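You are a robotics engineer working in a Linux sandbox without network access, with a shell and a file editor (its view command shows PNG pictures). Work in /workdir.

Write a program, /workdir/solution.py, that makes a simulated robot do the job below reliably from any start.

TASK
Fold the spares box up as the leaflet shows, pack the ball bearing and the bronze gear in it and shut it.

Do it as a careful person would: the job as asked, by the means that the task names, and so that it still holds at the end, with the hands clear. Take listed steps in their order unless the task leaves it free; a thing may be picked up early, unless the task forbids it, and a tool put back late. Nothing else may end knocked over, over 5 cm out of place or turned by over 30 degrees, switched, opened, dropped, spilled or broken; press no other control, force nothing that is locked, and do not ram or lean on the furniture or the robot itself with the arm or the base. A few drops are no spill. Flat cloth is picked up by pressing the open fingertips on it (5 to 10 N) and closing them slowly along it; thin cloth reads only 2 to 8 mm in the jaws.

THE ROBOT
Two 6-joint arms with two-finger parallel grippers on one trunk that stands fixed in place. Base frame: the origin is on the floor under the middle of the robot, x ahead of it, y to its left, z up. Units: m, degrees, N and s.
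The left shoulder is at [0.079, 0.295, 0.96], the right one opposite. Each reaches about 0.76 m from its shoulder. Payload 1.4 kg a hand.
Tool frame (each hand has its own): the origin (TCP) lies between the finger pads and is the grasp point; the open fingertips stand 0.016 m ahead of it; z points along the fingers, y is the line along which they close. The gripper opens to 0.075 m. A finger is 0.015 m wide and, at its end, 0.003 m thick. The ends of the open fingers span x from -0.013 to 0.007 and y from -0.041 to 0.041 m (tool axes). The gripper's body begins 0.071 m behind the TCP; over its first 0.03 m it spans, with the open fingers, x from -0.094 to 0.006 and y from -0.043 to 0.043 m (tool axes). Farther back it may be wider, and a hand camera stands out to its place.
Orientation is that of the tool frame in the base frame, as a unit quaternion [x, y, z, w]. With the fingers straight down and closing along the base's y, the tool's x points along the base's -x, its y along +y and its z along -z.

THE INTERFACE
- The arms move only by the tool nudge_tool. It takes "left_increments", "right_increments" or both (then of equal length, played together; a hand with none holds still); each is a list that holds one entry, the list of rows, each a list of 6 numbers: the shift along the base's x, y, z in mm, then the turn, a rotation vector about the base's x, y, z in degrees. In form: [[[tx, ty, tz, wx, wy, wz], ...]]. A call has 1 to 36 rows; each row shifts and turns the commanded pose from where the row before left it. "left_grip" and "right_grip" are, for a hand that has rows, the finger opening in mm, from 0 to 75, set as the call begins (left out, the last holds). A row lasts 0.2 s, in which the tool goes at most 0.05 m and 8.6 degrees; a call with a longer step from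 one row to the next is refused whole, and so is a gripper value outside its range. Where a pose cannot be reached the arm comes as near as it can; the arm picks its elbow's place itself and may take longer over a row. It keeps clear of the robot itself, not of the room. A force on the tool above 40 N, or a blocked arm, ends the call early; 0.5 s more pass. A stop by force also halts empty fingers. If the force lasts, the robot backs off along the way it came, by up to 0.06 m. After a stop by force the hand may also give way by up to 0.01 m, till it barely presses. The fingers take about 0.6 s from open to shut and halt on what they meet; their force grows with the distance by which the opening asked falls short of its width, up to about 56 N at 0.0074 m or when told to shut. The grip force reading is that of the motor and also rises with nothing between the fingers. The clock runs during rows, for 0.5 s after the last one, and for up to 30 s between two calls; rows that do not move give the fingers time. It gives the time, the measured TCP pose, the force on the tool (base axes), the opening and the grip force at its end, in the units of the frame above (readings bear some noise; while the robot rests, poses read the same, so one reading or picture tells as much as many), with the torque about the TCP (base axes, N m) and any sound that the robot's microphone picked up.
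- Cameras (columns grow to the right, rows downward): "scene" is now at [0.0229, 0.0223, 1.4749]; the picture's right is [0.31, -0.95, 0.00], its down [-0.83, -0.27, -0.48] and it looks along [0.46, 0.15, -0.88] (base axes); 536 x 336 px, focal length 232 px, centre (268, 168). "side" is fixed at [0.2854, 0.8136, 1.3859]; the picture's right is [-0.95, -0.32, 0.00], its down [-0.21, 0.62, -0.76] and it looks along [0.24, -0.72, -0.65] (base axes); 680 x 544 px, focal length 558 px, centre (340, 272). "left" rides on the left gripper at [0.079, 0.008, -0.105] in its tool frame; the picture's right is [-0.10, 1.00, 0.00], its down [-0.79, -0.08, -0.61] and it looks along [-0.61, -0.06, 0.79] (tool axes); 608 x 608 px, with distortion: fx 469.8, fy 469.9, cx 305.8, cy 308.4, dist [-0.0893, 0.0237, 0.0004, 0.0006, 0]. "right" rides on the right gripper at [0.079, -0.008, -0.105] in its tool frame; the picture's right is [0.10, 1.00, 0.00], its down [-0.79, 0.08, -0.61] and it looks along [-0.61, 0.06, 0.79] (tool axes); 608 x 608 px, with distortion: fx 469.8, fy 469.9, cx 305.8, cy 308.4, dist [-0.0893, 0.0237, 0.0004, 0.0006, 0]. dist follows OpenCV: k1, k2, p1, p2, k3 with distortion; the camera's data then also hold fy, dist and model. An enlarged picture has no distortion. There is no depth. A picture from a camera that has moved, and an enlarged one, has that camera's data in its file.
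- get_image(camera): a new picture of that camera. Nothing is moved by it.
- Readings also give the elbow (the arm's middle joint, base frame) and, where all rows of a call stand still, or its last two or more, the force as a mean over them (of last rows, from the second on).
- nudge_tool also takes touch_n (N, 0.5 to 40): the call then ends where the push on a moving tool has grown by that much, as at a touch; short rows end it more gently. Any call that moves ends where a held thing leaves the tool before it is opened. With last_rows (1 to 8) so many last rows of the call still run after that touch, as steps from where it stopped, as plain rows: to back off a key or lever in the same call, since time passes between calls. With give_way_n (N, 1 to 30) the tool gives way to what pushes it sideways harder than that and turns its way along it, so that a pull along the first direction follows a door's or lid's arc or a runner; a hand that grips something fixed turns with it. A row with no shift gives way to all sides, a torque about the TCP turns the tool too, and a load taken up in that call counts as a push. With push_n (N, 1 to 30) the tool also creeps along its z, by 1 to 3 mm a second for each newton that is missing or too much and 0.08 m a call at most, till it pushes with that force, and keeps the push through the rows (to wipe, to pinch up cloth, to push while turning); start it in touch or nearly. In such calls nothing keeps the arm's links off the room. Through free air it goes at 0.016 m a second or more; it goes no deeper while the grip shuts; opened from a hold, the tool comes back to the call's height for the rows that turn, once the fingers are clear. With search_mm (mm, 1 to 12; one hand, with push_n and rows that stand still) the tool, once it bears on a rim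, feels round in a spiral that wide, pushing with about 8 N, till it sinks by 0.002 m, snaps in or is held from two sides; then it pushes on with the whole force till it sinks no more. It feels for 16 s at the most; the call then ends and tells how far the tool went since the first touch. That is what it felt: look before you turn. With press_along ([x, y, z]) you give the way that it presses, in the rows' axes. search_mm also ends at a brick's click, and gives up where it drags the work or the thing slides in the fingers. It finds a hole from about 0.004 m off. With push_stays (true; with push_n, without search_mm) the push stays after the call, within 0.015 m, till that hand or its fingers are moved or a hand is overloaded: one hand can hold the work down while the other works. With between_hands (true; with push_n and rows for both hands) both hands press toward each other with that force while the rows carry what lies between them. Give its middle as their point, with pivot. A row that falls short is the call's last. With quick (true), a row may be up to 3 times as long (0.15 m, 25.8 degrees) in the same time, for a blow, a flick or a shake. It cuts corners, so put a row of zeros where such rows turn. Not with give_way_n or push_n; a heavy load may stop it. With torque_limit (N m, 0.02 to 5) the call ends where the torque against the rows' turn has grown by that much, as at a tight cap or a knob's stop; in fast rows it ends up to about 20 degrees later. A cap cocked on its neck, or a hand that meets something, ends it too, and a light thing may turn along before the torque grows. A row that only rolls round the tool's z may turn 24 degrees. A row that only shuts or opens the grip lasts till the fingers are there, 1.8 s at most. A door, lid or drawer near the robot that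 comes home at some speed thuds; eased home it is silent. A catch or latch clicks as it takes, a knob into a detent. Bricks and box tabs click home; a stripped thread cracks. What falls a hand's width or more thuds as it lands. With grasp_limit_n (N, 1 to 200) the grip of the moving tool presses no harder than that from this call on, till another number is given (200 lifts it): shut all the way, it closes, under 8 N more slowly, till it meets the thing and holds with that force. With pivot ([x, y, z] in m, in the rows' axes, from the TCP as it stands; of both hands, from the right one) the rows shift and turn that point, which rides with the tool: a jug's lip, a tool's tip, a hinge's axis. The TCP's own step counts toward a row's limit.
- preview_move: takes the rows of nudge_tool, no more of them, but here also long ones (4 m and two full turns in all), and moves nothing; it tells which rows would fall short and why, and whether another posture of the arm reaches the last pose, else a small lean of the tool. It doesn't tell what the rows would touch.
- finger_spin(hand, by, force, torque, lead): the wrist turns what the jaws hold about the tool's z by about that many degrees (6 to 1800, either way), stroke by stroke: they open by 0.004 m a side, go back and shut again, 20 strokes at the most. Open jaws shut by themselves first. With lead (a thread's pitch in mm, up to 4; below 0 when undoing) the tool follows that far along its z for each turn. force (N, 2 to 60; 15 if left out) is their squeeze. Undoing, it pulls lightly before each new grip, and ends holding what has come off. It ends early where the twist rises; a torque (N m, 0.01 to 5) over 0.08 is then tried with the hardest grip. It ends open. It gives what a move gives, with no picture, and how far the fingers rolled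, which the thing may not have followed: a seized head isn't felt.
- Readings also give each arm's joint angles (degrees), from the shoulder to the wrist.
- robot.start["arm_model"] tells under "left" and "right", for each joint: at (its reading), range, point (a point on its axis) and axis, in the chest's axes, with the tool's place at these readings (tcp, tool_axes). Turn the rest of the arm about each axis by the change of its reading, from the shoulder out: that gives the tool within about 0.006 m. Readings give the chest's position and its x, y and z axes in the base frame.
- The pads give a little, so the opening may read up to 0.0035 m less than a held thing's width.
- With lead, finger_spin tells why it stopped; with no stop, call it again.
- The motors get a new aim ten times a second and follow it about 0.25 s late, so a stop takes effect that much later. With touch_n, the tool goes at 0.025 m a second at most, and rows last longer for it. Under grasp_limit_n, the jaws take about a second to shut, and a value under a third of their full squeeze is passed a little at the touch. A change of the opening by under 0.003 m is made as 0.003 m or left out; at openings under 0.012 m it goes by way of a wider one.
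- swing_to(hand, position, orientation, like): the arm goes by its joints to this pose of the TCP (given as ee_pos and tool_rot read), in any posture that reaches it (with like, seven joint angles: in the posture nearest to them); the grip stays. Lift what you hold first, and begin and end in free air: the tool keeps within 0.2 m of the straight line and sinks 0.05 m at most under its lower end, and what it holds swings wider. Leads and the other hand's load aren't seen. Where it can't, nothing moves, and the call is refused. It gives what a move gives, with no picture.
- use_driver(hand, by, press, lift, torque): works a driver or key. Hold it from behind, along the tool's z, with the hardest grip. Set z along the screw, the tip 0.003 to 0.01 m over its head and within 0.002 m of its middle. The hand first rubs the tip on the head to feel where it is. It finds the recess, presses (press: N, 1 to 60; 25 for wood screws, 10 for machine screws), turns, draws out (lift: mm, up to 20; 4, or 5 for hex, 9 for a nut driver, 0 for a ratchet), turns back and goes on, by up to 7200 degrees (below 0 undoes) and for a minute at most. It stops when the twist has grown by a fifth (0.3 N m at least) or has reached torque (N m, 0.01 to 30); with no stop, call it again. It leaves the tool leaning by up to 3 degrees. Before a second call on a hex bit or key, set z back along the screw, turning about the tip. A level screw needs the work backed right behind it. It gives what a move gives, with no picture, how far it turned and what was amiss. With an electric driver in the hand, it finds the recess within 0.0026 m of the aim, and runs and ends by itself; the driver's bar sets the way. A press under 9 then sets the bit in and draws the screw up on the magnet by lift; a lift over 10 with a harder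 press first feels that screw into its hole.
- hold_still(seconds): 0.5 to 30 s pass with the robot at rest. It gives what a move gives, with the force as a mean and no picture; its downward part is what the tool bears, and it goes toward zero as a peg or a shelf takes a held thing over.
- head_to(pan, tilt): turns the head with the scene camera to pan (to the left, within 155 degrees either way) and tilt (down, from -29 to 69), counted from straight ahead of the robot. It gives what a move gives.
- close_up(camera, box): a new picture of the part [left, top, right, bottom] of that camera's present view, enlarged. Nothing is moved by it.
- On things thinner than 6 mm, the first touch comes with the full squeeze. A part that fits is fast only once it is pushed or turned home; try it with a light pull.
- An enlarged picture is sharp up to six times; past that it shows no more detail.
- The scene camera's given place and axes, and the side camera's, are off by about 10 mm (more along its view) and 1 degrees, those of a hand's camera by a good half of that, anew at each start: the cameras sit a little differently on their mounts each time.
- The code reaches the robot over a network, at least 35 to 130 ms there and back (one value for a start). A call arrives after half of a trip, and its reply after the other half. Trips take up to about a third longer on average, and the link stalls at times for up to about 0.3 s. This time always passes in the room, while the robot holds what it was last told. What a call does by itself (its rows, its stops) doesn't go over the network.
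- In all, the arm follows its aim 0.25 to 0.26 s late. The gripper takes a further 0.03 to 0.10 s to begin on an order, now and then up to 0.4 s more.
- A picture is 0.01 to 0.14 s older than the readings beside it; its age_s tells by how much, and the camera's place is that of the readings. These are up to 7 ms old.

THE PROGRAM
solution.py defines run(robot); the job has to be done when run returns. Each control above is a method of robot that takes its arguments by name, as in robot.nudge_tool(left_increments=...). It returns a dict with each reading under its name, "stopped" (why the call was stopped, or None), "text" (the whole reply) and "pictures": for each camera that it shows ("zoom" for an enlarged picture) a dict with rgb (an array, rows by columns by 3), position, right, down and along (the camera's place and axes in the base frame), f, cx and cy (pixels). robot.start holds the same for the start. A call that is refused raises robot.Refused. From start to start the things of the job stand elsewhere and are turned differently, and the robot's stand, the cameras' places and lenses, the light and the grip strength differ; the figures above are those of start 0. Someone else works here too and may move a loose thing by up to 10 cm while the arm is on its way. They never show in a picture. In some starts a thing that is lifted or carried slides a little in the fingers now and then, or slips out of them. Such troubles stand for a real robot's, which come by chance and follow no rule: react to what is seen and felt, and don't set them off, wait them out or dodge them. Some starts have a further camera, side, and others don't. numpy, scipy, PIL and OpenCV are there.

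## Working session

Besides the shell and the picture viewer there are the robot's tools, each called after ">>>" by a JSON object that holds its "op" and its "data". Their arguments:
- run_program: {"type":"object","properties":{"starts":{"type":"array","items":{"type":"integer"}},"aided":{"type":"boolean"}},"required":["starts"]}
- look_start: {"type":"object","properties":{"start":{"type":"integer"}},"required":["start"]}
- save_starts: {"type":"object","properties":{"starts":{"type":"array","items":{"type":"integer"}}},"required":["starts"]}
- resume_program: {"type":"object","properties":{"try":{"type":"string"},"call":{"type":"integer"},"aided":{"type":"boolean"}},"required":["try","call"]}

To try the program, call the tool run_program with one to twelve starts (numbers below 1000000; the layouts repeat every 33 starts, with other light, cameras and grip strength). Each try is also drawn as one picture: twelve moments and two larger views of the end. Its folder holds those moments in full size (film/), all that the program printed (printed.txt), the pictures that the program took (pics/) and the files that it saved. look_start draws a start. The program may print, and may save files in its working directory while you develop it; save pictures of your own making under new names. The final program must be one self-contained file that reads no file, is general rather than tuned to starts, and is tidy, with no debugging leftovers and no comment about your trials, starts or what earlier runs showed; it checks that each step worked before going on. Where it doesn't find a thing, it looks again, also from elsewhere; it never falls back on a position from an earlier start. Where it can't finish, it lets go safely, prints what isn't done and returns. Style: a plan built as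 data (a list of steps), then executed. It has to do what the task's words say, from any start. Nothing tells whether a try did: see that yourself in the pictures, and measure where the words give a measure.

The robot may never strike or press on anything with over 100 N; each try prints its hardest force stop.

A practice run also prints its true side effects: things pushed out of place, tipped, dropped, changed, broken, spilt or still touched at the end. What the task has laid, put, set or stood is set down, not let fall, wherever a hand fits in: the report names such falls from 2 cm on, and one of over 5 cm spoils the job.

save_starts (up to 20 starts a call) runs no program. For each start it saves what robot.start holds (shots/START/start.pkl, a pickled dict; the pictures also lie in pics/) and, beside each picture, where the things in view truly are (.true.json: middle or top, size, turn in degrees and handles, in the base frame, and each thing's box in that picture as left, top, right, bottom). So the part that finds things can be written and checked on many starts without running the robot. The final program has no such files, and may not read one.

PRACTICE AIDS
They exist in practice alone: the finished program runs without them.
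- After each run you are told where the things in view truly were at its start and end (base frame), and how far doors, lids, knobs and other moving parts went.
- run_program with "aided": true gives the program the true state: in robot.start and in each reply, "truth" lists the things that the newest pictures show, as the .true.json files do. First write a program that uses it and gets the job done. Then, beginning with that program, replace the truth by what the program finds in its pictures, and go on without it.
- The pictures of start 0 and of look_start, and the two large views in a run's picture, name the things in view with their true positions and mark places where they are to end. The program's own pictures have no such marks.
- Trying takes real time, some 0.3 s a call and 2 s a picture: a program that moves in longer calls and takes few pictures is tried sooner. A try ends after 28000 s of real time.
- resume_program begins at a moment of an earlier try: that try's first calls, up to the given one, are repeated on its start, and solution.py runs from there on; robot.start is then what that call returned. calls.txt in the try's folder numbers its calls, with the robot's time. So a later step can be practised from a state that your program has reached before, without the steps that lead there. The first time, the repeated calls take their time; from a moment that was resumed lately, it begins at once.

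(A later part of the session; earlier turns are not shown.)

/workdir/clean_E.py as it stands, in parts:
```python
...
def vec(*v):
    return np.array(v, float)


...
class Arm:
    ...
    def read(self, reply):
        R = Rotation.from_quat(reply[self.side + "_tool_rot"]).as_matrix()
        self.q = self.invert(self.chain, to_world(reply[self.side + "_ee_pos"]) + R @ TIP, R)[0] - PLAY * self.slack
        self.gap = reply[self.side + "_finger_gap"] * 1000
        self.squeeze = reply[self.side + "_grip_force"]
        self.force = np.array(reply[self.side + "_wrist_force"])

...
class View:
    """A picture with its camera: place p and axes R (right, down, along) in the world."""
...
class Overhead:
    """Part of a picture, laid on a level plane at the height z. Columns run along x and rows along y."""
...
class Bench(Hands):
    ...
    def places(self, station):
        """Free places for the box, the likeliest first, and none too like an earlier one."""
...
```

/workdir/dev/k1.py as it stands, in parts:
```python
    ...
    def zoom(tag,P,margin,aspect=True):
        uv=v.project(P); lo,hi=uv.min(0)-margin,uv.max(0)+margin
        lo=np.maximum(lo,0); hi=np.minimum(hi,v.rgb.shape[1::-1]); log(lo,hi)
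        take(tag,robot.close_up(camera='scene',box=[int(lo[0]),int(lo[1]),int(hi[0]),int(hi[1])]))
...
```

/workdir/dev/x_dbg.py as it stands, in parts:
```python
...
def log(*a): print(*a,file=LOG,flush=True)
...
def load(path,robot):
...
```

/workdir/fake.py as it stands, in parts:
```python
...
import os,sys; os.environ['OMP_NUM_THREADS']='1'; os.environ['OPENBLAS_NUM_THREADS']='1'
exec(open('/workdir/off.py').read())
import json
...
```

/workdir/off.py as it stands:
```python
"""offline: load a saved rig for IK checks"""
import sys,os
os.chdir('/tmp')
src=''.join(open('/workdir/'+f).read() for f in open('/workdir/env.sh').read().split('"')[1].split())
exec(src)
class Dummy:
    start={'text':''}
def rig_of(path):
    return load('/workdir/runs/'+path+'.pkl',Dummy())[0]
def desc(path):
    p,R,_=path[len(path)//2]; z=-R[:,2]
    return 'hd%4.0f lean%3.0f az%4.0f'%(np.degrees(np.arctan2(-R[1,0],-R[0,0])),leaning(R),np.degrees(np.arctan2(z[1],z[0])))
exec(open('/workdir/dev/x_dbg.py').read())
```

>>> {"op": "run_program", "data": {"starts": [24,25,26,27]}}

```text
start 24: the program ran to its end; ended at 1718 s after 739 calls; force stops 0; side effects: none; picture: runs/098_start24/film.png
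truly, at the start (base frame, m): spares box middle [0.359, 0.17, 0.741], turned -169.0 degrees; ball bearing middle [0.278, -0.107, 0.749], turned -166.0 degrees; spares box inside top [0.36, 0.169, 0.743], turned -169.0 degrees; bronze gear middle [0.305, -0.233, 0.748], turned 11.0 degrees; spares box lid flap middle [0.415, -0.107, 0.741], turned to 0.0 degrees (shut 90.0, open 0.0); spares box right side middle [0.262, 0.151, 0.741], turned to 0.0 degrees (shut 90.0, open 0.0); spares box right lid wing middle [0.31, -0.039, 0.741], turned to 0.0 degrees (shut 90.0, open 0.0); spares box right back ear middle [0.282, 0.054, 0.741], turned to 0.0 degrees (shut 90.0, open 0.0); spares box right front ear middle [0.243, 0.251, 0.741], turned to -0.0 degrees (shut 90.0, open 0.0); spares box lid middle [0.397, -0.019, 0.741], turned to 0.0 degrees (shut 90.0, open 0.0); spares box front wall middle [0.34, 0.268, 0.741], turned to -0.0 degrees (shut 90.0, open 0.0); spares box back wall middle [0.379, 0.073, 0.741], turned to -0.0 degrees (shut 90.0, open 0.0); spares box wall top middle [0.335, 0.293, 0.741], turned to -0.0 degrees (shut 90.0, open 0.0); spares box inner wall middle [0.33, 0.318, 0.741], turned to 0.0 degrees (shut 90.0, open 0.0); spares box left side middle [0.457, 0.19, 0.741], turned to 0.0 degrees (shut 90.0, open 0.0); spares box left lid wing middle [0.485, -0.005, 0.741], turned to 0.0 degrees (shut 90.0, open 0.0)
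truly, at the end (base frame, m): spares box middle [0.401, -0.017, 0.742], turned -168.0 degrees; ball bearing middle [0.307, -0.414, 0.749], turned -166.0 degrees; spares box inside top [0.401, -0.019, 0.743], turned -168.0 degrees; bronze gear middle [0.387, -0.434, 0.748], turned 11.0 degrees; spares box right lid wing middle [0.37, -0.223, 0.759], turned to 91.8 degrees (shut 90.0, open 0.0); spares box lid flap middle [0.457, -0.294, 0.742], turned to 0.3 degrees (shut 90.0, open 0.0); spares box lid middle [0.439, -0.206, 0.741], turned to 0.0 degrees (shut 90.0, open 0.0); spares box wall top middle [0.38, 0.084, 0.78], turned to 63.4 degrees (shut 90.0, open 0.0); spares box right back ear middle [0.363, -0.095, 0.765], turned to 98.8 degrees (shut 90.0, open 0.0); spares box inner wall middle [0.385, 0.061, 0.787], turned to 54.0 degrees (shut 90.0, open 0.0); spares box back wall middle [0.421, -0.114, 0.742], turned to -0.0 degrees (shut 90.0, open 0.0); spares box front wall middle [0.382, 0.072, 0.759], turned to 51.7 degrees (shut 90.0, open 0.0); spares box right front ear middle [0.338, 0.046, 0.765], turned to 87.7 degrees (shut 90.0, open 0.0); spares box left lid wing middle [0.527, -0.191, 0.742], turned to 0.3 degrees (shut 90.0, open 0.0); spares box left front ear middle [0.432, 0.065, 0.763], turned to 89.5 degrees (shut 90.0, open 0.0); spares box right side middle [0.325, -0.032, 0.764], turned to 87.2 degrees (shut 90.0, open 0.0)
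truly, parts that move: spares box lid flap turns from 90 (shut) to 0 (open) degrees: 0 at the start, 0 to 0.3 on the way, 0.3 at the end; spares box right side turns from 90 (shut) to 0 (open) degrees: 0 at the start, 0 to 146.8 on the way, 87.2 at the end; spares box right lid wing turns from 90 (shut) to 0 (open) degrees: 0 at the start, 0 to 162.5 on the way, 91.8 at the end; spares box right back ear turns from 90 (shut) to 0 (open) degrees: 0 at the start, -27.9 to 165.9 on the way, 98.8 at the end; spares box right front ear turns from 90 (shut) to 0 (open) degrees: -0 at the start, -27.9 to 154.1 on the way, 87.7 at the end; spares box lid turns from 90 (shut) to 0 (open) degrees: 0 at the start, -0.4 to 0.2 on the way, 0 at the end; spares box front wall turns from 90 (shut) to 0 (open) degrees: -0 at the start, -1.3 to 90.6 on the way, 51.7 at the end; spares box back wall turns from 90 (shut) to 0 (open) degrees: -0 at the start, -1.3 to 0.9 on the way, -0 at the end
Trouble: no way was found to fold the left lid wing
Not done: fold the left lid wing; fold the lid flap; raise the back wall; pack the ball bearing; pack the bronze gear; shut the lid

start 25: the program ran to its end; ended at 2529 s after 1079 calls; force stops 0; side effects: none; picture: runs/098_start25/film.png
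truly, at the start (base frame, m): spares box middle [0.538, 0.017, 0.741], turned 24.0 degrees; ball bearing middle [0.518, -0.269, 0.749], turned -86.0 degrees; spares box inside top [0.538, 0.018, 0.743], turned 24.0 degrees; bronze gear middle [0.428, -0.267, 0.748], turned -66.0 degrees; priming bung middle [0.33, 0.555, 0.756], turned -90.0 degrees; black thumb nut middle [0.395, 0.523, 0.747], turned -90.0 degrees; pump vane middle [0.465, 0.518, 0.758], turned 0.0 degrees; black thumb nut middle [0.395, 0.585, 0.747], turned -90.0 degrees; spares box lid flap middle [0.424, 0.275, 0.741], turned to 0.0 degrees (shut 90.0, open 0.0); pump vane middle [0.465, 0.602, 0.758], turned 0.0 degrees; pump vane middle [0.54, 0.518, 0.758], turned 0.0 degrees; spares box left lid wing middle [0.377, 0.16, 0.741], turned to 0.0 degrees (shut 90.0, open 0.0); pump cover middle [0.38, 0.7, 0.748], turned -90.0 degrees; spares box lid middle [0.46, 0.194, 0.741], turned to 0.0 degrees (shut 90.0, open 0.0); spares box right lid wing middle [0.54, 0.232, 0.741], turned to 0.0 degrees (shut 90.0, open 0.0); spares box left back ear middle [0.408, 0.067, 0.741], turned to 0.0 degrees (shut 90.0, open 0.0)
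truly, at the end (base frame, m): spares box middle [0.434, -0.02, 0.741], turned -14.0 degrees; ball bearing middle [0.345, -0.429, 0.749], turned -86.0 degrees; spares box inside top [0.434, -0.019, 0.743], turned -14.0 degrees; bronze gear middle [0.426, -0.387, 0.748], turned -66.0 degrees; spares box left lid wing middle [0.401, 0.146, 0.828], turned to 93.2 degrees (shut 90.0, open 0.0); spares box lid flap middle [0.488, 0.198, 0.88], turned to -7.6 degrees (shut 90.0, open 0.0); spares box wall top middle [0.409, -0.122, 0.779], turned to 62.7 degrees (shut 90.0, open 0.0); spares box lid middle [0.473, 0.139, 0.815], turned to 23.1 degrees (shut 90.0, open 0.0); spares box inner wall middle [0.414, -0.099, 0.787], turned to 55.2 degrees (shut 90.0, open 0.0); spares box front wall middle [0.412, -0.109, 0.759], turned to 49.9 degrees (shut 90.0, open 0.0); spares box left front ear middle [0.369, -0.081, 0.765], turned to 87.6 degrees (shut 90.0, open 0.0); spares box right front ear middle [0.463, -0.105, 0.765], turned to 86.4 degrees (shut 90.0, open 0.0); spares box left back ear middle [0.401, 0.063, 0.765], turned to 90.4 degrees (shut 90.0, open 0.0); spares box right lid wing middle [0.539, 0.112, 0.828], turned to 94.2 degrees (shut 90.0, open 0.0); spares box back wall middle [0.457, 0.074, 0.751], turned to 25.6 degrees (shut 90.0, open 0.0); spares box left side middle [0.359, -0.002, 0.764], turned to 88.0 degrees (shut 90.0, open 0.0)
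truly, parts that move: spares box lid flap turns from 90 (shut) to 0 (open) degrees: 0 at the start, -30.1 to 148.7 on the way, -7.6 at the end; spares box left lid wing turns from 90 (shut) to 0 (open) degrees: 0 at the start, 0 to 156.2 on the way, 93.2 at the end; spares box lid turns from 90 (shut) to 0 (open) degrees: 0 at the start, -0.3 to 55.1 on the way, 23.1 at the end; spares box right lid wing turns from 90 (shut) to 0 (open) degrees: 0 at the start, 0 to 158.2 on the way, 94.2 at the end; spares box left back ear turns from 90 (shut) to 0 (open) degrees: 0 at the start, -29.2 to 153.3 on the way, 90.4 at the end; spares box left front ear turns from 90 (shut) to 0 (open) degrees: -0 at the start, -29.3 to 157.4 on the way, 87.6 at the end; spares box back wall turns from 90 (shut) to 0 (open) degrees: -0 at the start, -0.2 to 43.8 on the way, 25.6 at the end; spares box left side turns from 90 (shut) to 0 (open) degrees: 0 at the start, 0 to 146.9 on the way, 88 at the end
Trouble: something is in the way of the left hand
Trouble: the box cannot be made out
Not done: raise the back wall; pack the ball bearing; pack the bronze gear; shut the lid

start 26: the program crashed; ended at 43 s after 34 calls; force stops 0; side effects: none; picture: runs/098_start26/film.png
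truly, at the start (base frame, m): spares box middle [0.475, 0.134, 0.741], turned 163.0 degrees; ball bearing middle [0.535, -0.213, 0.749], turned 17.0 degrees; spares box inside top [0.474, 0.132, 0.743], turned 163.0 degrees; bronze gear middle [0.416, -0.204, 0.748], turned -26.0 degrees; priming bung middle [0.33, 0.605, 0.756], turned -90.0 degrees; black thumb nut middle [0.395, 0.573, 0.747], turned -90.0 degrees; black thumb nut middle [0.395, 0.635, 0.747], turned -90.0 degrees; spares box right front ear middle [0.41, 0.26, 0.741], turned to -0.0 degrees (shut 90.0, open 0.0); pump vane middle [0.465, 0.652, 0.758], turned 0.0 degrees; pump vane middle [0.54, 0.568, 0.758], turned 0.0 degrees; pump cover middle [0.38, 0.75, 0.748], turned -90.0 degrees; spares box inner wall middle [0.52, 0.277, 0.741], turned to 0.0 degrees (shut 90.0, open 0.0); spares box right side middle [0.38, 0.163, 0.741], turned to 0.0 degrees (shut 90.0, open 0.0); spares box wall top middle [0.512, 0.253, 0.741], turned to -0.0 degrees (shut 90.0, open 0.0); spares box front wall middle [0.504, 0.228, 0.741], turned to -0.0 degrees (shut 90.0, open 0.0); spares box lid flap middle [0.39, -0.136, 0.741], turned to 0.0 degrees (shut 90.0, open 0.0)
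truly, at the end (base frame, m): spares box middle [0.475, 0.134, 0.741], turned 163.0 degrees; ball bearing middle [0.535, -0.213, 0.749], turned 17.0 degrees; spares box inside top [0.474, 0.132, 0.743], turned 163.0 degrees; bronze gear middle [0.416, -0.204, 0.748], turned -26.0 degrees; spares box right front ear middle [0.41, 0.26, 0.741], turned to -0.0 degrees (shut 90.0, open 0.0); spares box right side middle [0.38, 0.163, 0.741], turned to 0.0 degrees (shut 90.0, open 0.0); spares box lid flap middle [0.39, -0.136, 0.741], turned to 0.0 degrees (shut 90.0, open 0.0); spares box wall top middle [0.512, 0.253, 0.741], turned to -0.0 degrees (shut 90.0, open 0.0); spares box inner wall middle [0.52, 0.277, 0.741], turned to 0.0 degrees (shut 90.0, open 0.0); spares box front wall middle [0.504, 0.228, 0.741], turned to -0.0 degrees (shut 90.0, open 0.0); black thumb nut middle [0.395, 0.573, 0.747], turned -90.0 degrees; priming bung middle [0.33, 0.605, 0.756], turned -90.0 degrees; spares box right back ear middle [0.351, 0.069, 0.741], turned to 0.0 degrees (shut 90.0, open 0.0); spares box right lid wing middle [0.331, -0.027, 0.741], turned to 0.0 degrees (shut 90.0, open 0.0); spares box lid middle [0.417, -0.051, 0.741], turned to 0.0 degrees (shut 90.0, open 0.0); black thumb nut middle [0.395, 0.635, 0.747], turned -90.0 degrees
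truly, parts that move: spares box right front ear turns from 90 (shut) to 0 (open) degrees: -0 at the start, -0 to -0 on the way, -0 at the end; spares box inner wall turns from 90 (shut) to 0 (open) degrees: 0 at the start, 0 to 0 on the way, 0 at the end; spares box right side turns from 90 (shut) to 0 (open) degrees: 0 at the start, 0 to 0 on the way, 0 at the end; spares box wall top turns from 90 (shut) to 0 (open) degrees: -0 at the start, -0 to -0 on the way, -0 at the end; spares box front wall turns from 90 (shut) to 0 (open) degrees: -0 at the start, -0 to -0 on the way, -0 at the end; spares box lid flap turns from 90 (shut) to 0 (open) degrees: 0 at the start, 0 to 0 on the way, 0 at the end; spares box right back ear turns from 90 (shut) to 0 (open) degrees: 0 at the start, 0 to 0 on the way, 0 at the end; spares box right lid wing turns from 90 (shut) to 0 (open) degrees: 0 at the start, 0 to 0 on the way, 0 at the end
Trouble: the ball bearing cannot be seen
Trouble: the ball bearing cannot be seen
Traceback (most recent call last):
  File "solution.py", line 2293, in run
    while plan and (execute(bench, plan[0]) or not plan[0].needed):
                    ~~~~~~~^^^^^^^^^^^^^^^^
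  File "solution.py", line 2281, in execute
    bench.attempt(move.act, choice)
    ~~~~~~~~~~~~~^^^^^^^^^^^^^^^^^^
  File "solution.py", line 2118, in attempt
    act(choice)
    ~~~^^^^^^^^
  File "solution.py", line 2175, in <lambda>
    return Move(lambda: Choice(1), lambda _: act())
                                             ~~~^^
  File "solution.py", line 2241, in <lambda>
    lambda past: unplanned(lambda: bench.survey((0, 20, -15)[len(past)])), 3),
                                                ~~~~~~~~~~~~^^^^^^^^^^^
IndexError: tuple index out of range

start 27: the program ran to its end; ended at 2157 s after 947 calls; force stops 0; side effects: none; picture: runs/098_start27/film.png
truly, at the start (base frame, m): spares box middle [0.38, 0.159, 0.741], turned 160.0 degrees; ball bearing middle [0.31, -0.193, 0.749], turned 88.0 degrees; spares box inside top [0.379, 0.158, 0.743], turned 160.0 degrees; bronze gear middle [0.417, -0.191, 0.748], turned 150.0 degrees; spares box back wall middle [0.345, 0.066, 0.741], turned to -0.0 degrees (shut 90.0, open 0.0); spares box right back ear middle [0.253, 0.101, 0.741], turned to 0.0 degrees (shut 90.0, open 0.0); spares box right side middle [0.287, 0.194, 0.741], turned to -0.0 degrees (shut 90.0, open 0.0); spares box lid middle [0.313, -0.022, 0.741], turned to -0.0 degrees (shut 90.0, open 0.0); spares box right lid wing middle [0.228, 0.007, 0.741], turned to 0.0 degrees (shut 90.0, open 0.0); spares box left back ear middle [0.438, 0.032, 0.741], turned to 0.0 degrees (shut 90.0, open 0.0); spares box lid flap middle [0.281, -0.106, 0.741], turned to 0.0 degrees (shut 90.0, open 0.0); spares box left side middle [0.473, 0.125, 0.741], turned to -0.0 degrees (shut 90.0, open 0.0); spares box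 left lid wing middle [0.395, -0.055, 0.741], turned to 0.0 degrees (shut 90.0, open 0.0); spares box front wall middle [0.414, 0.252, 0.741], turned to -0.0 degrees (shut 90.0, open 0.0); spares box right front ear middle [0.323, 0.289, 0.741], turned to -0.0 degrees (shut 90.0, open 0.0); spares box wall top middle [0.423, 0.277, 0.741], turned to -0.0 degrees (shut 90.0, open 0.0)
truly, at the end (base frame, m): spares box middle [0.373, -0.045, 0.741], turned -155.0 degrees; ball bearing middle [0.341, -0.446, 0.749], turned 89.0 degrees; spares box inside top [0.374, -0.047, 0.743], turned -155.0 degrees; bronze gear middle [0.422, -0.408, 0.748], turned 150.0 degrees; spares box right lid wing middle [0.375, -0.261, 0.742], turned to 0.0 degrees (shut 90.0, open 0.0); spares box right back ear middle [0.356, -0.131, 0.764], turned to 96.4 degrees (shut 90.0, open 0.0); spares box lid middle [0.454, -0.221, 0.742], turned to -0.4 degrees (shut 90.0, open 0.0); spares box lid flap middle [0.492, -0.302, 0.742], turned to 0.0 degrees (shut 90.0, open 0.0); spares box wall top middle [0.327, 0.053, 0.778], turned to 30.1 degrees (shut 90.0, open 0.0); spares box back wall middle [0.415, -0.135, 0.742], turned to 0.3 degrees (shut 90.0, open 0.0); spares box right side middle [0.304, -0.077, 0.764], turned to 90.9 degrees (shut 90.0, open 0.0); spares box inner wall middle [0.336, 0.034, 0.788], turned to 84.0 degrees (shut 90.0, open 0.0); black thumb nut middle [0.395, 0.573, 0.747], turned -90.0 degrees; spares box front wall middle [0.334, 0.038, 0.758], turned to 46.8 degrees (shut 90.0, open 0.0); priming bung middle [0.33, 0.605, 0.756], turned -90.0 degrees; spares box left front ear middle [0.385, 0.041, 0.763], turned to 89.3 degrees (shut 90.0, open 0.0)
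truly, parts that move: spares box back wall turns from 90 (shut) to 0 (open) degrees: -0 at the start, -1.1 to 1.7 on the way, 0.3 at the end; spares box right back ear turns from 90 (shut) to 0 (open) degrees: 0 at the start, -89 to 162.7 on the way, 96.4 at the end; spares box right side turns from 90 (shut) to 0 (open) degrees: -0 at the start, -0 to 157.5 on the way, 90.9 at the end; spares box lid turns from 90 (shut) to 0 (open) degrees: -0 at the start, -0.6 to 0.2 on the way, -0.4 at the end; spares box right lid wing turns from 90 (shut) to 0 (open) degrees: 0 at the start, 0 to 0.1 on the way, 0 at the end; spares box left back ear turns from 90 (shut) to 0 (open) degrees: 0 at the start, -48.9 to 160.6 on the way, 95 at the end; spares box lid flap turns from 90 (shut) to 0 (open) degrees: 0 at the start, 0 to 0 on the way, 0 at the end; spares box left side turns from 90 (shut) to 0 (open) degrees: -0 at the start, -0 to 151.7 on the way, 91.1 at the end
Not done: roll the front wall over the ears; press the tabs home; fold the right lid wing; fold the left lid wing; fold the lid flap; raise the back wall; pack the ball bearing; pack the bronze gear; shut the lid
```

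```bash
cd /workdir; for s in 24 25 26 27; do echo "== $s"; cat runs/098_start$s/printed.txt | head -5; ls runs/098_start$s runs/098_start$s/film; ls runs/098_start$s/pics | wc -l; done; ls runs/098_start26/pics; head -40 runs/098_start26/calls.txt | cut -c1-130; cat dev/e_see.py
```

```text
== 24
Trouble: no way was found to fold the left lid wing
Not done: fold the left lid wing; fold the lid flap; raise the back wall; pack the ball bearing; pack the bronze gear; shut the lid
runs/098_start24:
calls.txt
film
film.png
pics
printed.txt
solution.py

runs/098_start24/film:
00_0s.png
01_48s.png
02_89s.png
03_159s.png
04_259s.png
05_361s.png
06_591s.png
07_803s.png
08_992s.png
09_1235s.png
10_1443s.png
11_1718s.png
138
== 25
Trouble: something is in the way of the left hand
Trouble: the box cannot be made out
Not done: raise the back wall; pack the ball bearing; pack the bronze gear; shut the lid
runs/098_start25:
calls.txt
film
film.png
pics
printed.txt
solution.py

runs/098_start25/film:
00_0s.png
01_76s.png
02_166s.png
03_274s.png
04_532s.png
05_838s.png
06_1149s.png
07_1579s.png
08_2127s.png
09_2296s.png
10_2413s.png
11_2529s.png
202
== 26
Trouble: the ball bearing cannot be seen
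Trouble: the ball bearing cannot be seen
Traceback (most recent call last):
runs/098_start26:
calls.txt
film
film.png
pics
printed.txt
solution.py

runs/098_start26/film:
00_0s.png
01_5s.png
02_5s.png
03_10s.png
04_17s.png
05_25s.png
06_25s.png
07_26s.png
08_32s.png
09_38s.png
10_38s.png
11_43s.png
32
== 27
Not done: roll the front wall over the ears; press the tabs home; fold the right lid wing; fold the left lid wing; fold the lid flap; raise the back wall; pack the ball bearing; pack the bronze gear; shut the lid
runs/098_start27:
calls.txt
film
film.png
pics
printed.txt
solution.py

runs/098_start27/film:
00_0s.png
01_46s.png
02_101s.png
03_169s.png
04_278s.png
05_465s.png
06_755s.png
07_945s.png
08_1164s.png
09_1436s.png
10_1767s.png
11_2157s.png
142
000_left.json
000_left.png
000_right.json
000_right.png
000_scene.json
000_scene.png
000_side.json
000_side.png
003_scene.json
003_scene.png
004_zoom.json
004_zoom.png
006_zoom.json
006_zoom.png
007_zoom.json
007_zoom.png
010_zoom.json
010_zoom.png
011_zoom.json
011_zoom.png
023_scene.json
023_scene.png
024_zoom.json
024_zoom.png
026_zoom.json
026_zoom.png
027_zoom.json
027_zoom.png
030_zoom.json
030_zoom.png
031_zoom.json
031_zoom.png
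1 3.2 s nudge_tool
2 4.7 s head_to
3 4.8 s get_image
4 5.3 s close_up
5 7.3 s nudge_tool
6 7.3 s close_up
7 7.6 s close_up
8 10.5 s nudge_tool
9 10.6 s close_up
10 10.7 s close_up
11 12.6 s nudge_tool
12 14.0 s nudge_tool
13 15.4 s nudge_tool
14 17.2 s nudge_tool
15 18.5 s nudge_tool
16 19.9 s nudge_tool
17 21.7 s nudge_tool
18 24.6 s nudge_tool
19 26.1 s head_to
20 26.1 s get_image
21 26.6 s close_up
22 28.6 s nudge_tool
23 28.6 s close_up
24 28.9 s close_up
25 31.7 s nudge_tool
26 31.8 s close_up
27 32.0 s close_up
28 33.9 s nudge_tool
29 35.2 s nudge_tool
30 36.6 s nudge_tool
31 38.4 s nudge_tool
32 39.8 s nudge_tool
33 41.2 s nudge_tool
34 42.9 s nudge_tool
# ---------------------------------------------------------------- finding things in pictures

class Overhead:
    """Part of a picture, laid on a level plane at the height z. Columns run along x and rows along y."""

    def __init__(self, view, low, high, step=1.0, z=0.0):
        self.eye, self.low, self.step, self.z = view.p, vec(*low[:2]), step, z
        self.places = vecs(*np.meshgrid(*(np.arange(a, b, step) for a, b in zip(self.low, high))), z)
        self.rgb = view.sample(view.project(self.places))
        self.tint = blueness(self.rgb)

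    def pixels(self, P):
        sight = P - self.eye
        return (self.eye[:2] + sight[..., :2] * (self.z - self.eye[2]) / sight[..., 2:] - self.low) / self.step

    def cardness(self, tints):
        """1 on the card's blue faces, -1 on its cut edges and on the table, about 0 on what is grey."""
        wood, card = tints
        return np.nan_to_num(np.clip(2.2 * (self.tint - wood) / (card - wood) - 1.1, -1, 1)).astype(np.float32)


def cut_edges():
    """Short pieces of the card's cut edges: their panels' numbers, their corners and the ways they face."""
    pieces = []
    for number, (name, (_, _, _, outline)) in enumerate(PANELS.items()):
        creases = [(vec(*crease), vec(*out)) for other, (parent, crease, out, _) in PANELS.items() if parent and name in (other, parent)]
        corners = np.array(outline, float)
        sense = np.sign(cv2.contourArea(corners.astype(np.float32), True))
        for a, b in zip(corners, np.roll(corners, -1, 0)):
            if all(abs((a - crease) @ out) + abs((b - crease) @ out) > 1 for crease, out in creases):
                ends = np.linspace(a, b, 2 + int(norm(b - a) / 8))
                pieces += [(number, [(*p, 0), (*q, 0), (*q, CARD), (*p, CARD)], sense * cross(unit(vec(*b - a, 0)), EZ))
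                           for p, q in zip(ends, ends[1:])]
    return [np.array(part) for part in zip(*pieces)]


def bounds(outline):
    """Eight lines (a, b, c) round an outline: inside it, a x + b y + c is below 0 for all of them."""
    return np.resize(ConvexHull(outline).equations, (8, 3))


CUT_EDGES = cut_edges()
BOUNDS = np.array([bounds(panel[3]) for panel in PANELS.values()])
FACES = [np.array([[(x, y, z) for x, y in panel[3]] for z in (0, CARD)]) for panel in PANELS.values()]


def corners_of(box):
    return np.concatenate([faces.reshape(-1, 3) @ R.T + t for faces, (R, t) in zip(FACES, box.frames.values())])


def moved(box, other):
    """How far the box's outline lies from where it does at another place."""
    return norm(corners_of(Box(other.centre, other.yaw, box.angles)) - corners_of(box)).max()


def sketch(box, top, fine=2):
    """How much of each pixel of an overhead picture the box's faces would cover."""
    R, t = [np.array(part) for part in zip(*box.frames.values())]
    numbers, quads, facing = CUT_EDGES
    quads = quads @ inverse(R[numbers]) + t[numbers, None]
    quads = quads[dot(turned(R[numbers], facing), top.eye - quads[:, 0]) > 0]
    points, eye = (quads.mean(1) - t[:, None]) @ R - CARD / 2 * EZ, (top.eye - t[:, None]) @ R - CARD / 2 * EZ
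    share = points[..., 2:] / (points[..., 2:] - eye[..., 2:] + 1e-9)
    crossing = points + share * (eye - points) + EZ
    hidden = ((crossing @ inverse(BOUNDS)).max(-1) < 0) & (share[..., 0] > 0.002) & (share[..., 0] < 1)

    def dots(P):
        return np.round(((top.pixels(P) + 0.5) * fine - 0.5) * 16).astype(np.int32)

    height, width = top.tint.shape
    picture = np.zeros((height * fine, width * fine), np.uint8)
    ends = np.cumsum([len(face) for faces in FACES for face in faces])
    for face in np.split(dots(corners_of(box)), ends[:-1]):
        cv2.fillPoly(picture, [face], 255, shift=4)
    for quad in dots(quads[~hidden.any(0)]):
        cv2.fillConvexPoly(picture, quad, 0, shift=4)
    return cv2.resize(picture, (width, height), interpolation=cv2.INTER_AREA).astype(np.float32) / 255


def least_angle(box, name):
    """A panel cannot be bent back into the table."""
    parent = PANELS[name][0]
    return 0 if parent == "base" else max(least_angle(box, parent) - box.angles[parent], -60 if "ear" in name else -25)


class Likeness:
    """Fits a box to an overhead picture. Creases of which it shows nothing stay as they are expected to be, and none
    is taken to be folded much farther than it was to be at the most."""

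    def __init__(self, top, tints, expected, things=(), most=None):
        self.top, self.seen, self.expected = top, top.cardness(tints), expected
        self.most = {name: angle + 28 for name, angle in (most or expected.angles).items()}
        for place in things:
            cv2.circle(self.seen, top.pixels(place + 9 * EZ).astype(int).tolist(), int(33 / top.step), 0, -1)

    def score(self, box):
        angles, expected, most = [vec(*part.values()) for part in (box.angles, self.expected.angles, self.most)]
        doubt = np.minimum(3 * np.abs(angles - expected), 50 + 0.3 * np.abs(angles - expected)) + 100 * np.maximum(angles - most, 0)
        return np.vdot(sketch(box, self.top), self.seen) * self.top.step ** 2 - doubt.sum()

    def placed(self, box, yaws):
        """The box at the place and turn at which it matches best."""
        middle, found = self.top.places.mean((0, 1)), []
        for yaw in yaws:
            trial = Box(middle - rot_z(yaw) @ vec(0, 60, 0), yaw, box.angles)
            cover = sketch(trial, self.top)
            _, score, _, spot = cv2.minMaxLoc(cv2.filter2D(self.seen, -1, cover, borderType=cv2.BORDER_CONSTANT))
            shift = (vec(*spot) - np.array(cover.shape[::-1]) // 2) * self.top.step
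            found.append((score, Box(trial.centre[:2] + shift, yaw, box.angles)))
        return max(found, key=lambda pair: pair[0])[1]

    def scanned(self, box, names):
        """The box with these creases, one after the other, at the angles that match best."""
        for name in names:
            angles = [box.angles[name], self.expected.angles[name], *np.arange(least_angle(box, name), self.most[name], 4)]
            box = max((box.folded({name: angle}) for angle in angles), key=self.score)
        return box

    def refined(self, box, free, sizes):
        """The box after all small changes of its place and of the free creases that improve the match."""
        arm = rot_z(-box.yaw) @ (corners_of(box).mean(0) - box.centre)

        def made(x):
            trial = Box(x[:2] - (rot_z(x[2]) @ arm)[:2], x[2], box.angles | dict(zip(free, x[3:])))
            return trial.folded({name: max(trial.angles[name], least_angle(trial, name)) for name in free})

        moves = np.diag([1, 1, 0.4] + [0.7 if name in ("back wall", "lid") else 2 for name in free])
        moves = np.array([*moves] + [2 * np.eye(len(moves))[3 + free.index(PANELS[name][0])] - 2.5 * np.eye(len(moves))[k]
                                     for k, name in enumerate(free, 3) if PANELS[name][0] in free and "ear" not in name])
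        x = np.r_[(box.centre + rot_z(box.yaw) @ arm)[:2], box.yaw, [box.angles[name] for name in free]]
        best, before = self.score(box), x
        for size in sizes:
            drift, before = x - before, x
            for move in [drift, *moves * size]:
                for step in (move, -move):
                    while (score := self.score(made(x + step))) > best + 1:
                        best, x = score, x + step
        return made(x)

    def agreement(self, box):
        """The share of the box's outline that the picture bears out."""
        cover = sketch(box, self.top)
        rim = np.abs(cover - cv2.GaussianBlur(cover, (0, 0), 5 / self.top.step))
        return np.vdot(rim * (2 * cover - 1), self.seen) / rim.sum()


def find_thing(view, name, tints, low, high):
    """The foot of the bearing (bright rings round a dark one) or the gear (an orange disc) in a rectangle, or None."""
    top = Overhead(view, low[:2] - 36, high[:2] + 36, z=THINGS[name][1] - 1)
    radius = np.hypot(*np.mgrid[-36:37, -36:37])

    def mean(picture, inner, outer):
        ring = ((radius >= inner) & (radius < outer)).astype(np.float32)
        return cv2.filter2D(np.nan_to_num(picture, nan=np.nanmean(picture)).astype(np.float32), -1, ring / ring.sum())

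    if np.isnan(top.tint).all():
        return None
    if name == "ball bearing":
        light = np.log(top.rgb.sum(-1) + 20)
        match = np.minimum(mean(light, 12.5, 15.5), mean(light, 22, 25)) - mean(light, 17, 20.5)
        match *= match > 0.4
    else:
        orange = np.clip((tints[0] - top.tint) / 0.12, 0, 1)
        glow = orange * top.rgb[..., 0] ** 2
        match = (mean(glow, 9, 24) - mean(glow, 27, 31)) * (mean(orange, 9, 24) - mean(orange, 29, 35) > 0.6)
    _, score, _, (column, row) = cv2.minMaxLoc(match[36:-36, 36:-36])
    return top.places[row + 36, column + 36] * [1, 1, 0] if score > 0 else None


class Table:
    """The table's front edge and right end, and the room that the robot's body and all that stands about leave over it."""

    LOW, STEP = vec(-100, -700, 0), 10

    def __init__(self, view, tints, box, things):
        top = Overhead(view, (170, -700), (900, 700), 5)
        seen = top.cardness(tints)
        x, wood = top.places[0, :, 0], ndimage.binary_opening(seen < -0.65, np.ones((3, 3)))
        self.front = np.percentile(x[wood[80:200].argmax(1)], 40) + 12
        known = ndimage.binary_dilation(sketch(box, top) > 0, iterations=3)
        for place in things:
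            known |= norm(top.places - place) < 50
        taken = ndimage.binary_opening(~wood & ~known, np.ones((2, 2))) & (x > self.front + 15)
        first = np.where(taken.any(1), taken.argmax(1), len(x) - 1)
        light = top.rgb.sum(-1)
        pale = ndimage.maximum_filter1d(light, 5)[np.arange(len(first)), first] > 1.3 * np.median(light[wood])
        lean = 0.4 * ndimage.median_filter(pale * 1.0, 9)
        cells = self.LOW + self.STEP * np.stack(np.indices((100, 140, 50)), -1)
        beyond = taken[:, (x > self.front + 15) & (x < self.front + 200)].mean(1) > 0.8
        self.end = top.places[np.flatnonzero(np.r_[True, beyond[1:70]])[-1], 0, 1]
        x_, y, z = np.moveaxis(cells, -1, 0)
        filled = (x_ >= (x[first][::2, None] + lean[::2, None] * z)) & (z < 330) | (x_ < 175) & (z < 145) | (y < self.end)
        self.distances = self.STEP * (ndimage.distance_transform_edt(~filled) - 0.5)

    def room(self, points):
        return ndimage.map_coordinates(self.distances, np.moveaxis((points - self.LOW) / self.STEP, -1, 0), order=1, mode="nearest")
```

View /workdir/runs/098_start26/film.png

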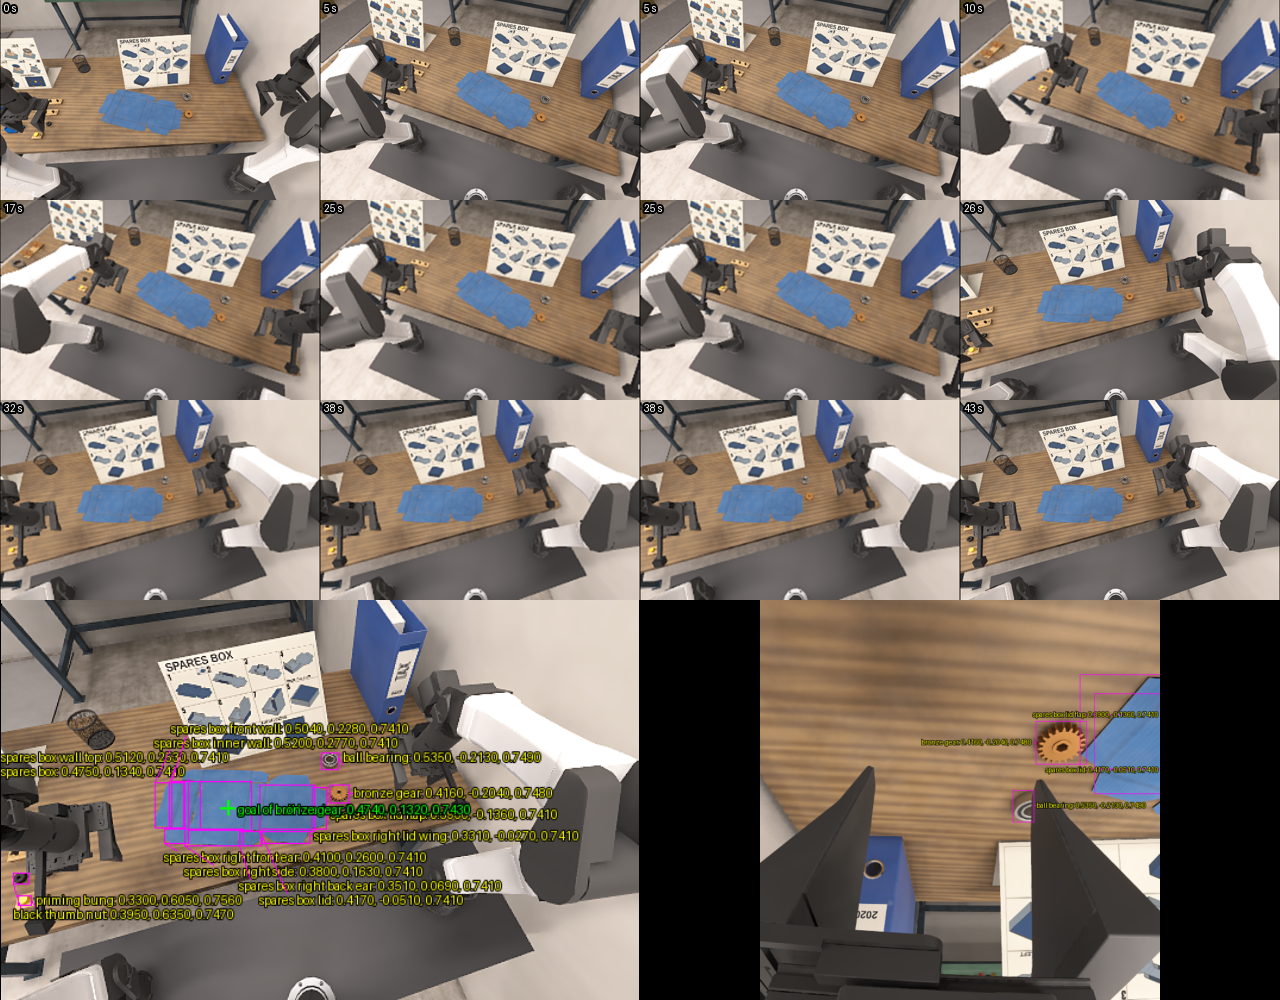

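View /workdir/runs/098_start24/film.png

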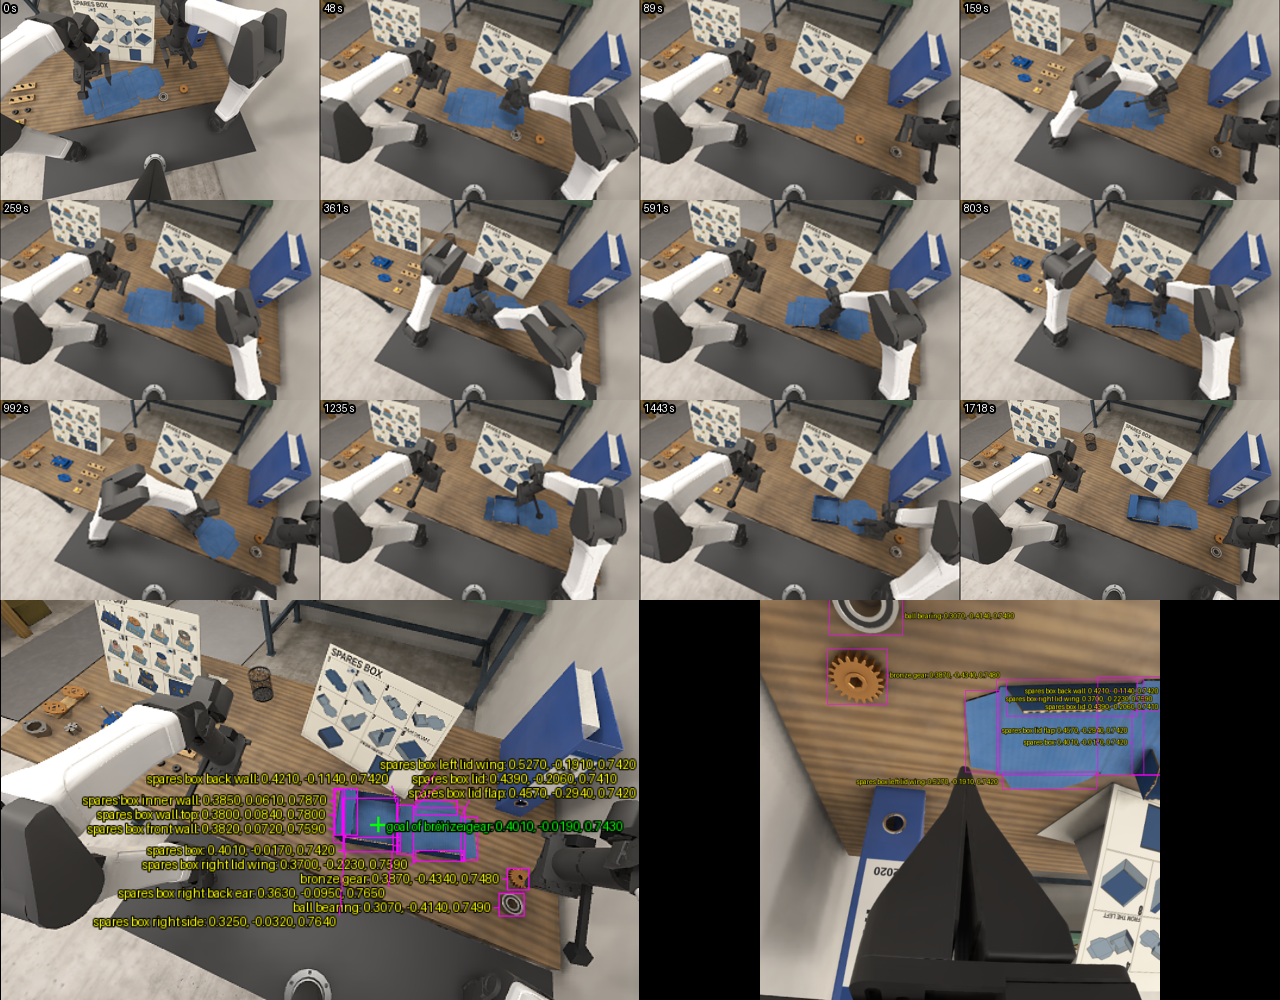

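```bash
cd /workdir; cat > chk2.py <<'EOF'
exec(open('/workdir/off.py').read())
import json,glob
def pic(f):
    j=json.load(open(f[:-4]+'.json')); j['rgb']=cv2.imread(f)[:,:,::-1]; return j
for f in sorted(glob.glob('/workdir/runs/098_start26/pics/*zoom.png')):
    try:
        v=View(pic(f)); top=Overhead(v,vec(164,-556),vec(736,96),z=15); radius=np.hypot(*np.mgrid[-36:37,-36:37])
        def mean(p,a,b):
            r=((radius>=a)&(radius<b)).astype(np.float32); return cv2.filter2D(np.nan_to_num(p,nan=np.nanmean(p)).astype(np.float32),-1,r/r.sum())
        l=np.log(top.rgb.sum(-1)+20); m=(np.minimum(mean(l,12.5,15.5),mean(l,22,25))-mean(l,17,20.5))[36:-36,36:-36].copy(); o=[]
        for _ in range(3):
            _,s,_,(c,r)=cv2.minMaxLoc(m); o.append('%.2f %s'%(s,top.places[r+36,c+36][:2])); cv2.circle(m,(c,r),30,0,-1)
        print(f[-12:],*o)
    except Exception as e: print(f,repr(e))
for s in (24,25):
    fs=sorted(glob.glob(f'/workdir/runs/098_start{s}/pics/*zoom.png'),key=lambda f:int(f.split('/')[-1].split('_')[0]))
    fs=[f for f in fs if int(f.split('/')[-1].split('_')[0])>(420 if s==24 else 560)][:20]; ims=[]
    for f in fs:
        im=cv2.imread(f); im=cv2.resize(im,(380,300),interpolation=cv2.INTER_AREA); cv2.putText(im,f.split('/')[-1][:4],(4,18),0,.6,(0,255,255),2); ims.append(im)
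    ims+=[ims[0]*0]*(20-len(ims)); cv2.imwrite(f'/workdir/m{s}.png',np.vstack([np.hstack(ims[i:i+5]) for i in range(0,20,5)]))
EOF
timeout 25 python3 chk2.py; grep -n "clicks" dev/[a-h]_*.py | cut -c1-170; grep -c click runs/098_start2*/calls.txt; for s in 24 25; do awk '$4=="close_up"||$4=="hold_still"{printf "%s%s ",$1,($4=="hold_still"?"h":"")}' runs/098_start$s/calls.txt | tail -c 420; echo; done
```

```text
004_zoom.png 0.57 [ 548. -184.] 0.09 [ 271. -101.] 0.08 [ 423. -157.]
006_zoom.png 0.32 [ 548. -184.] 0.16 [ 678. -454.] 0.09 [ 531. -510.]
007_zoom.png 0.46 [ 548. -184.] 0.09 [ 272. -210.] 0.08 [234.  19.]
010_zoom.png 0.31 [ 548. -184.] 0.17 [ 676. -451.] 0.12 [ 461. -393.]
011_zoom.png 0.46 [ 548. -184.] 0.08 [ 271. -207.] 0.07 [ 238. -216.]
024_zoom.png 0.54 [ 560. -194.] 0.07 [243.  37.] 0.07 [ 456. -192.]
026_zoom.png 0.40 [ 560. -194.] 0.15 [ 693. -464.] 0.10 [ 492. -473.]
027_zoom.png 0.37 [ 560. -194.] 0.07 [243.  36.] 0.07 [ 456. -184.]
030_zoom.png 0.40 [ 560. -194.] 0.15 [ 693. -465.] 0.12 [ 432. -377.]
031_zoom.png 0.37 [ 560. -194.] 0.08 [243.  37.] 0.07 [ 456. -190.]
dev/d_rig.py:33:        self.clicks = 0
dev/d_rig.py:81:        self.clicks += sum(line.count("click") for line in reply["text"].split("\n") if "heard" in line)
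dev/h_job.py:369:        Step("press the tabs home", lambda: bench.rig.clicks >= 2,
runs/098_start24/calls.txt:0
runs/098_start25/calls.txt:0
runs/098_start26/calls.txt:0
runs/098_start27/calls.txt:0
4 6 33 49 51 70 72 73 143 161 180 201h 206 216 238 255 276 290 305h 310 327 353h 358 372h 377 388 403h 408 422h 427 438 451h 456 477 494 506h 511 529h 534 544h 549 591 597h 600 608h 611 615h 618 638 660 680 704h 709 733h 739 
4 6 38 65 67 87 89 96 105 106 168 193 213 233h 239 263h 268 279 297 321h 326 341h 346 360h 365 378 392h 397 408 420h 425 443 461 473h 478 491h 496 509h 514 524 561 566h 569 573h 576 580h 583 599 623 641 660 681 705h 711 734 754 771 789h 795 813 834h 839 857 874h 879 898 918 921 942 945 949 971h 976 991h 996 1009 1012 1030h 1037 1040 1044 1058h 1065 1068 1072 
```

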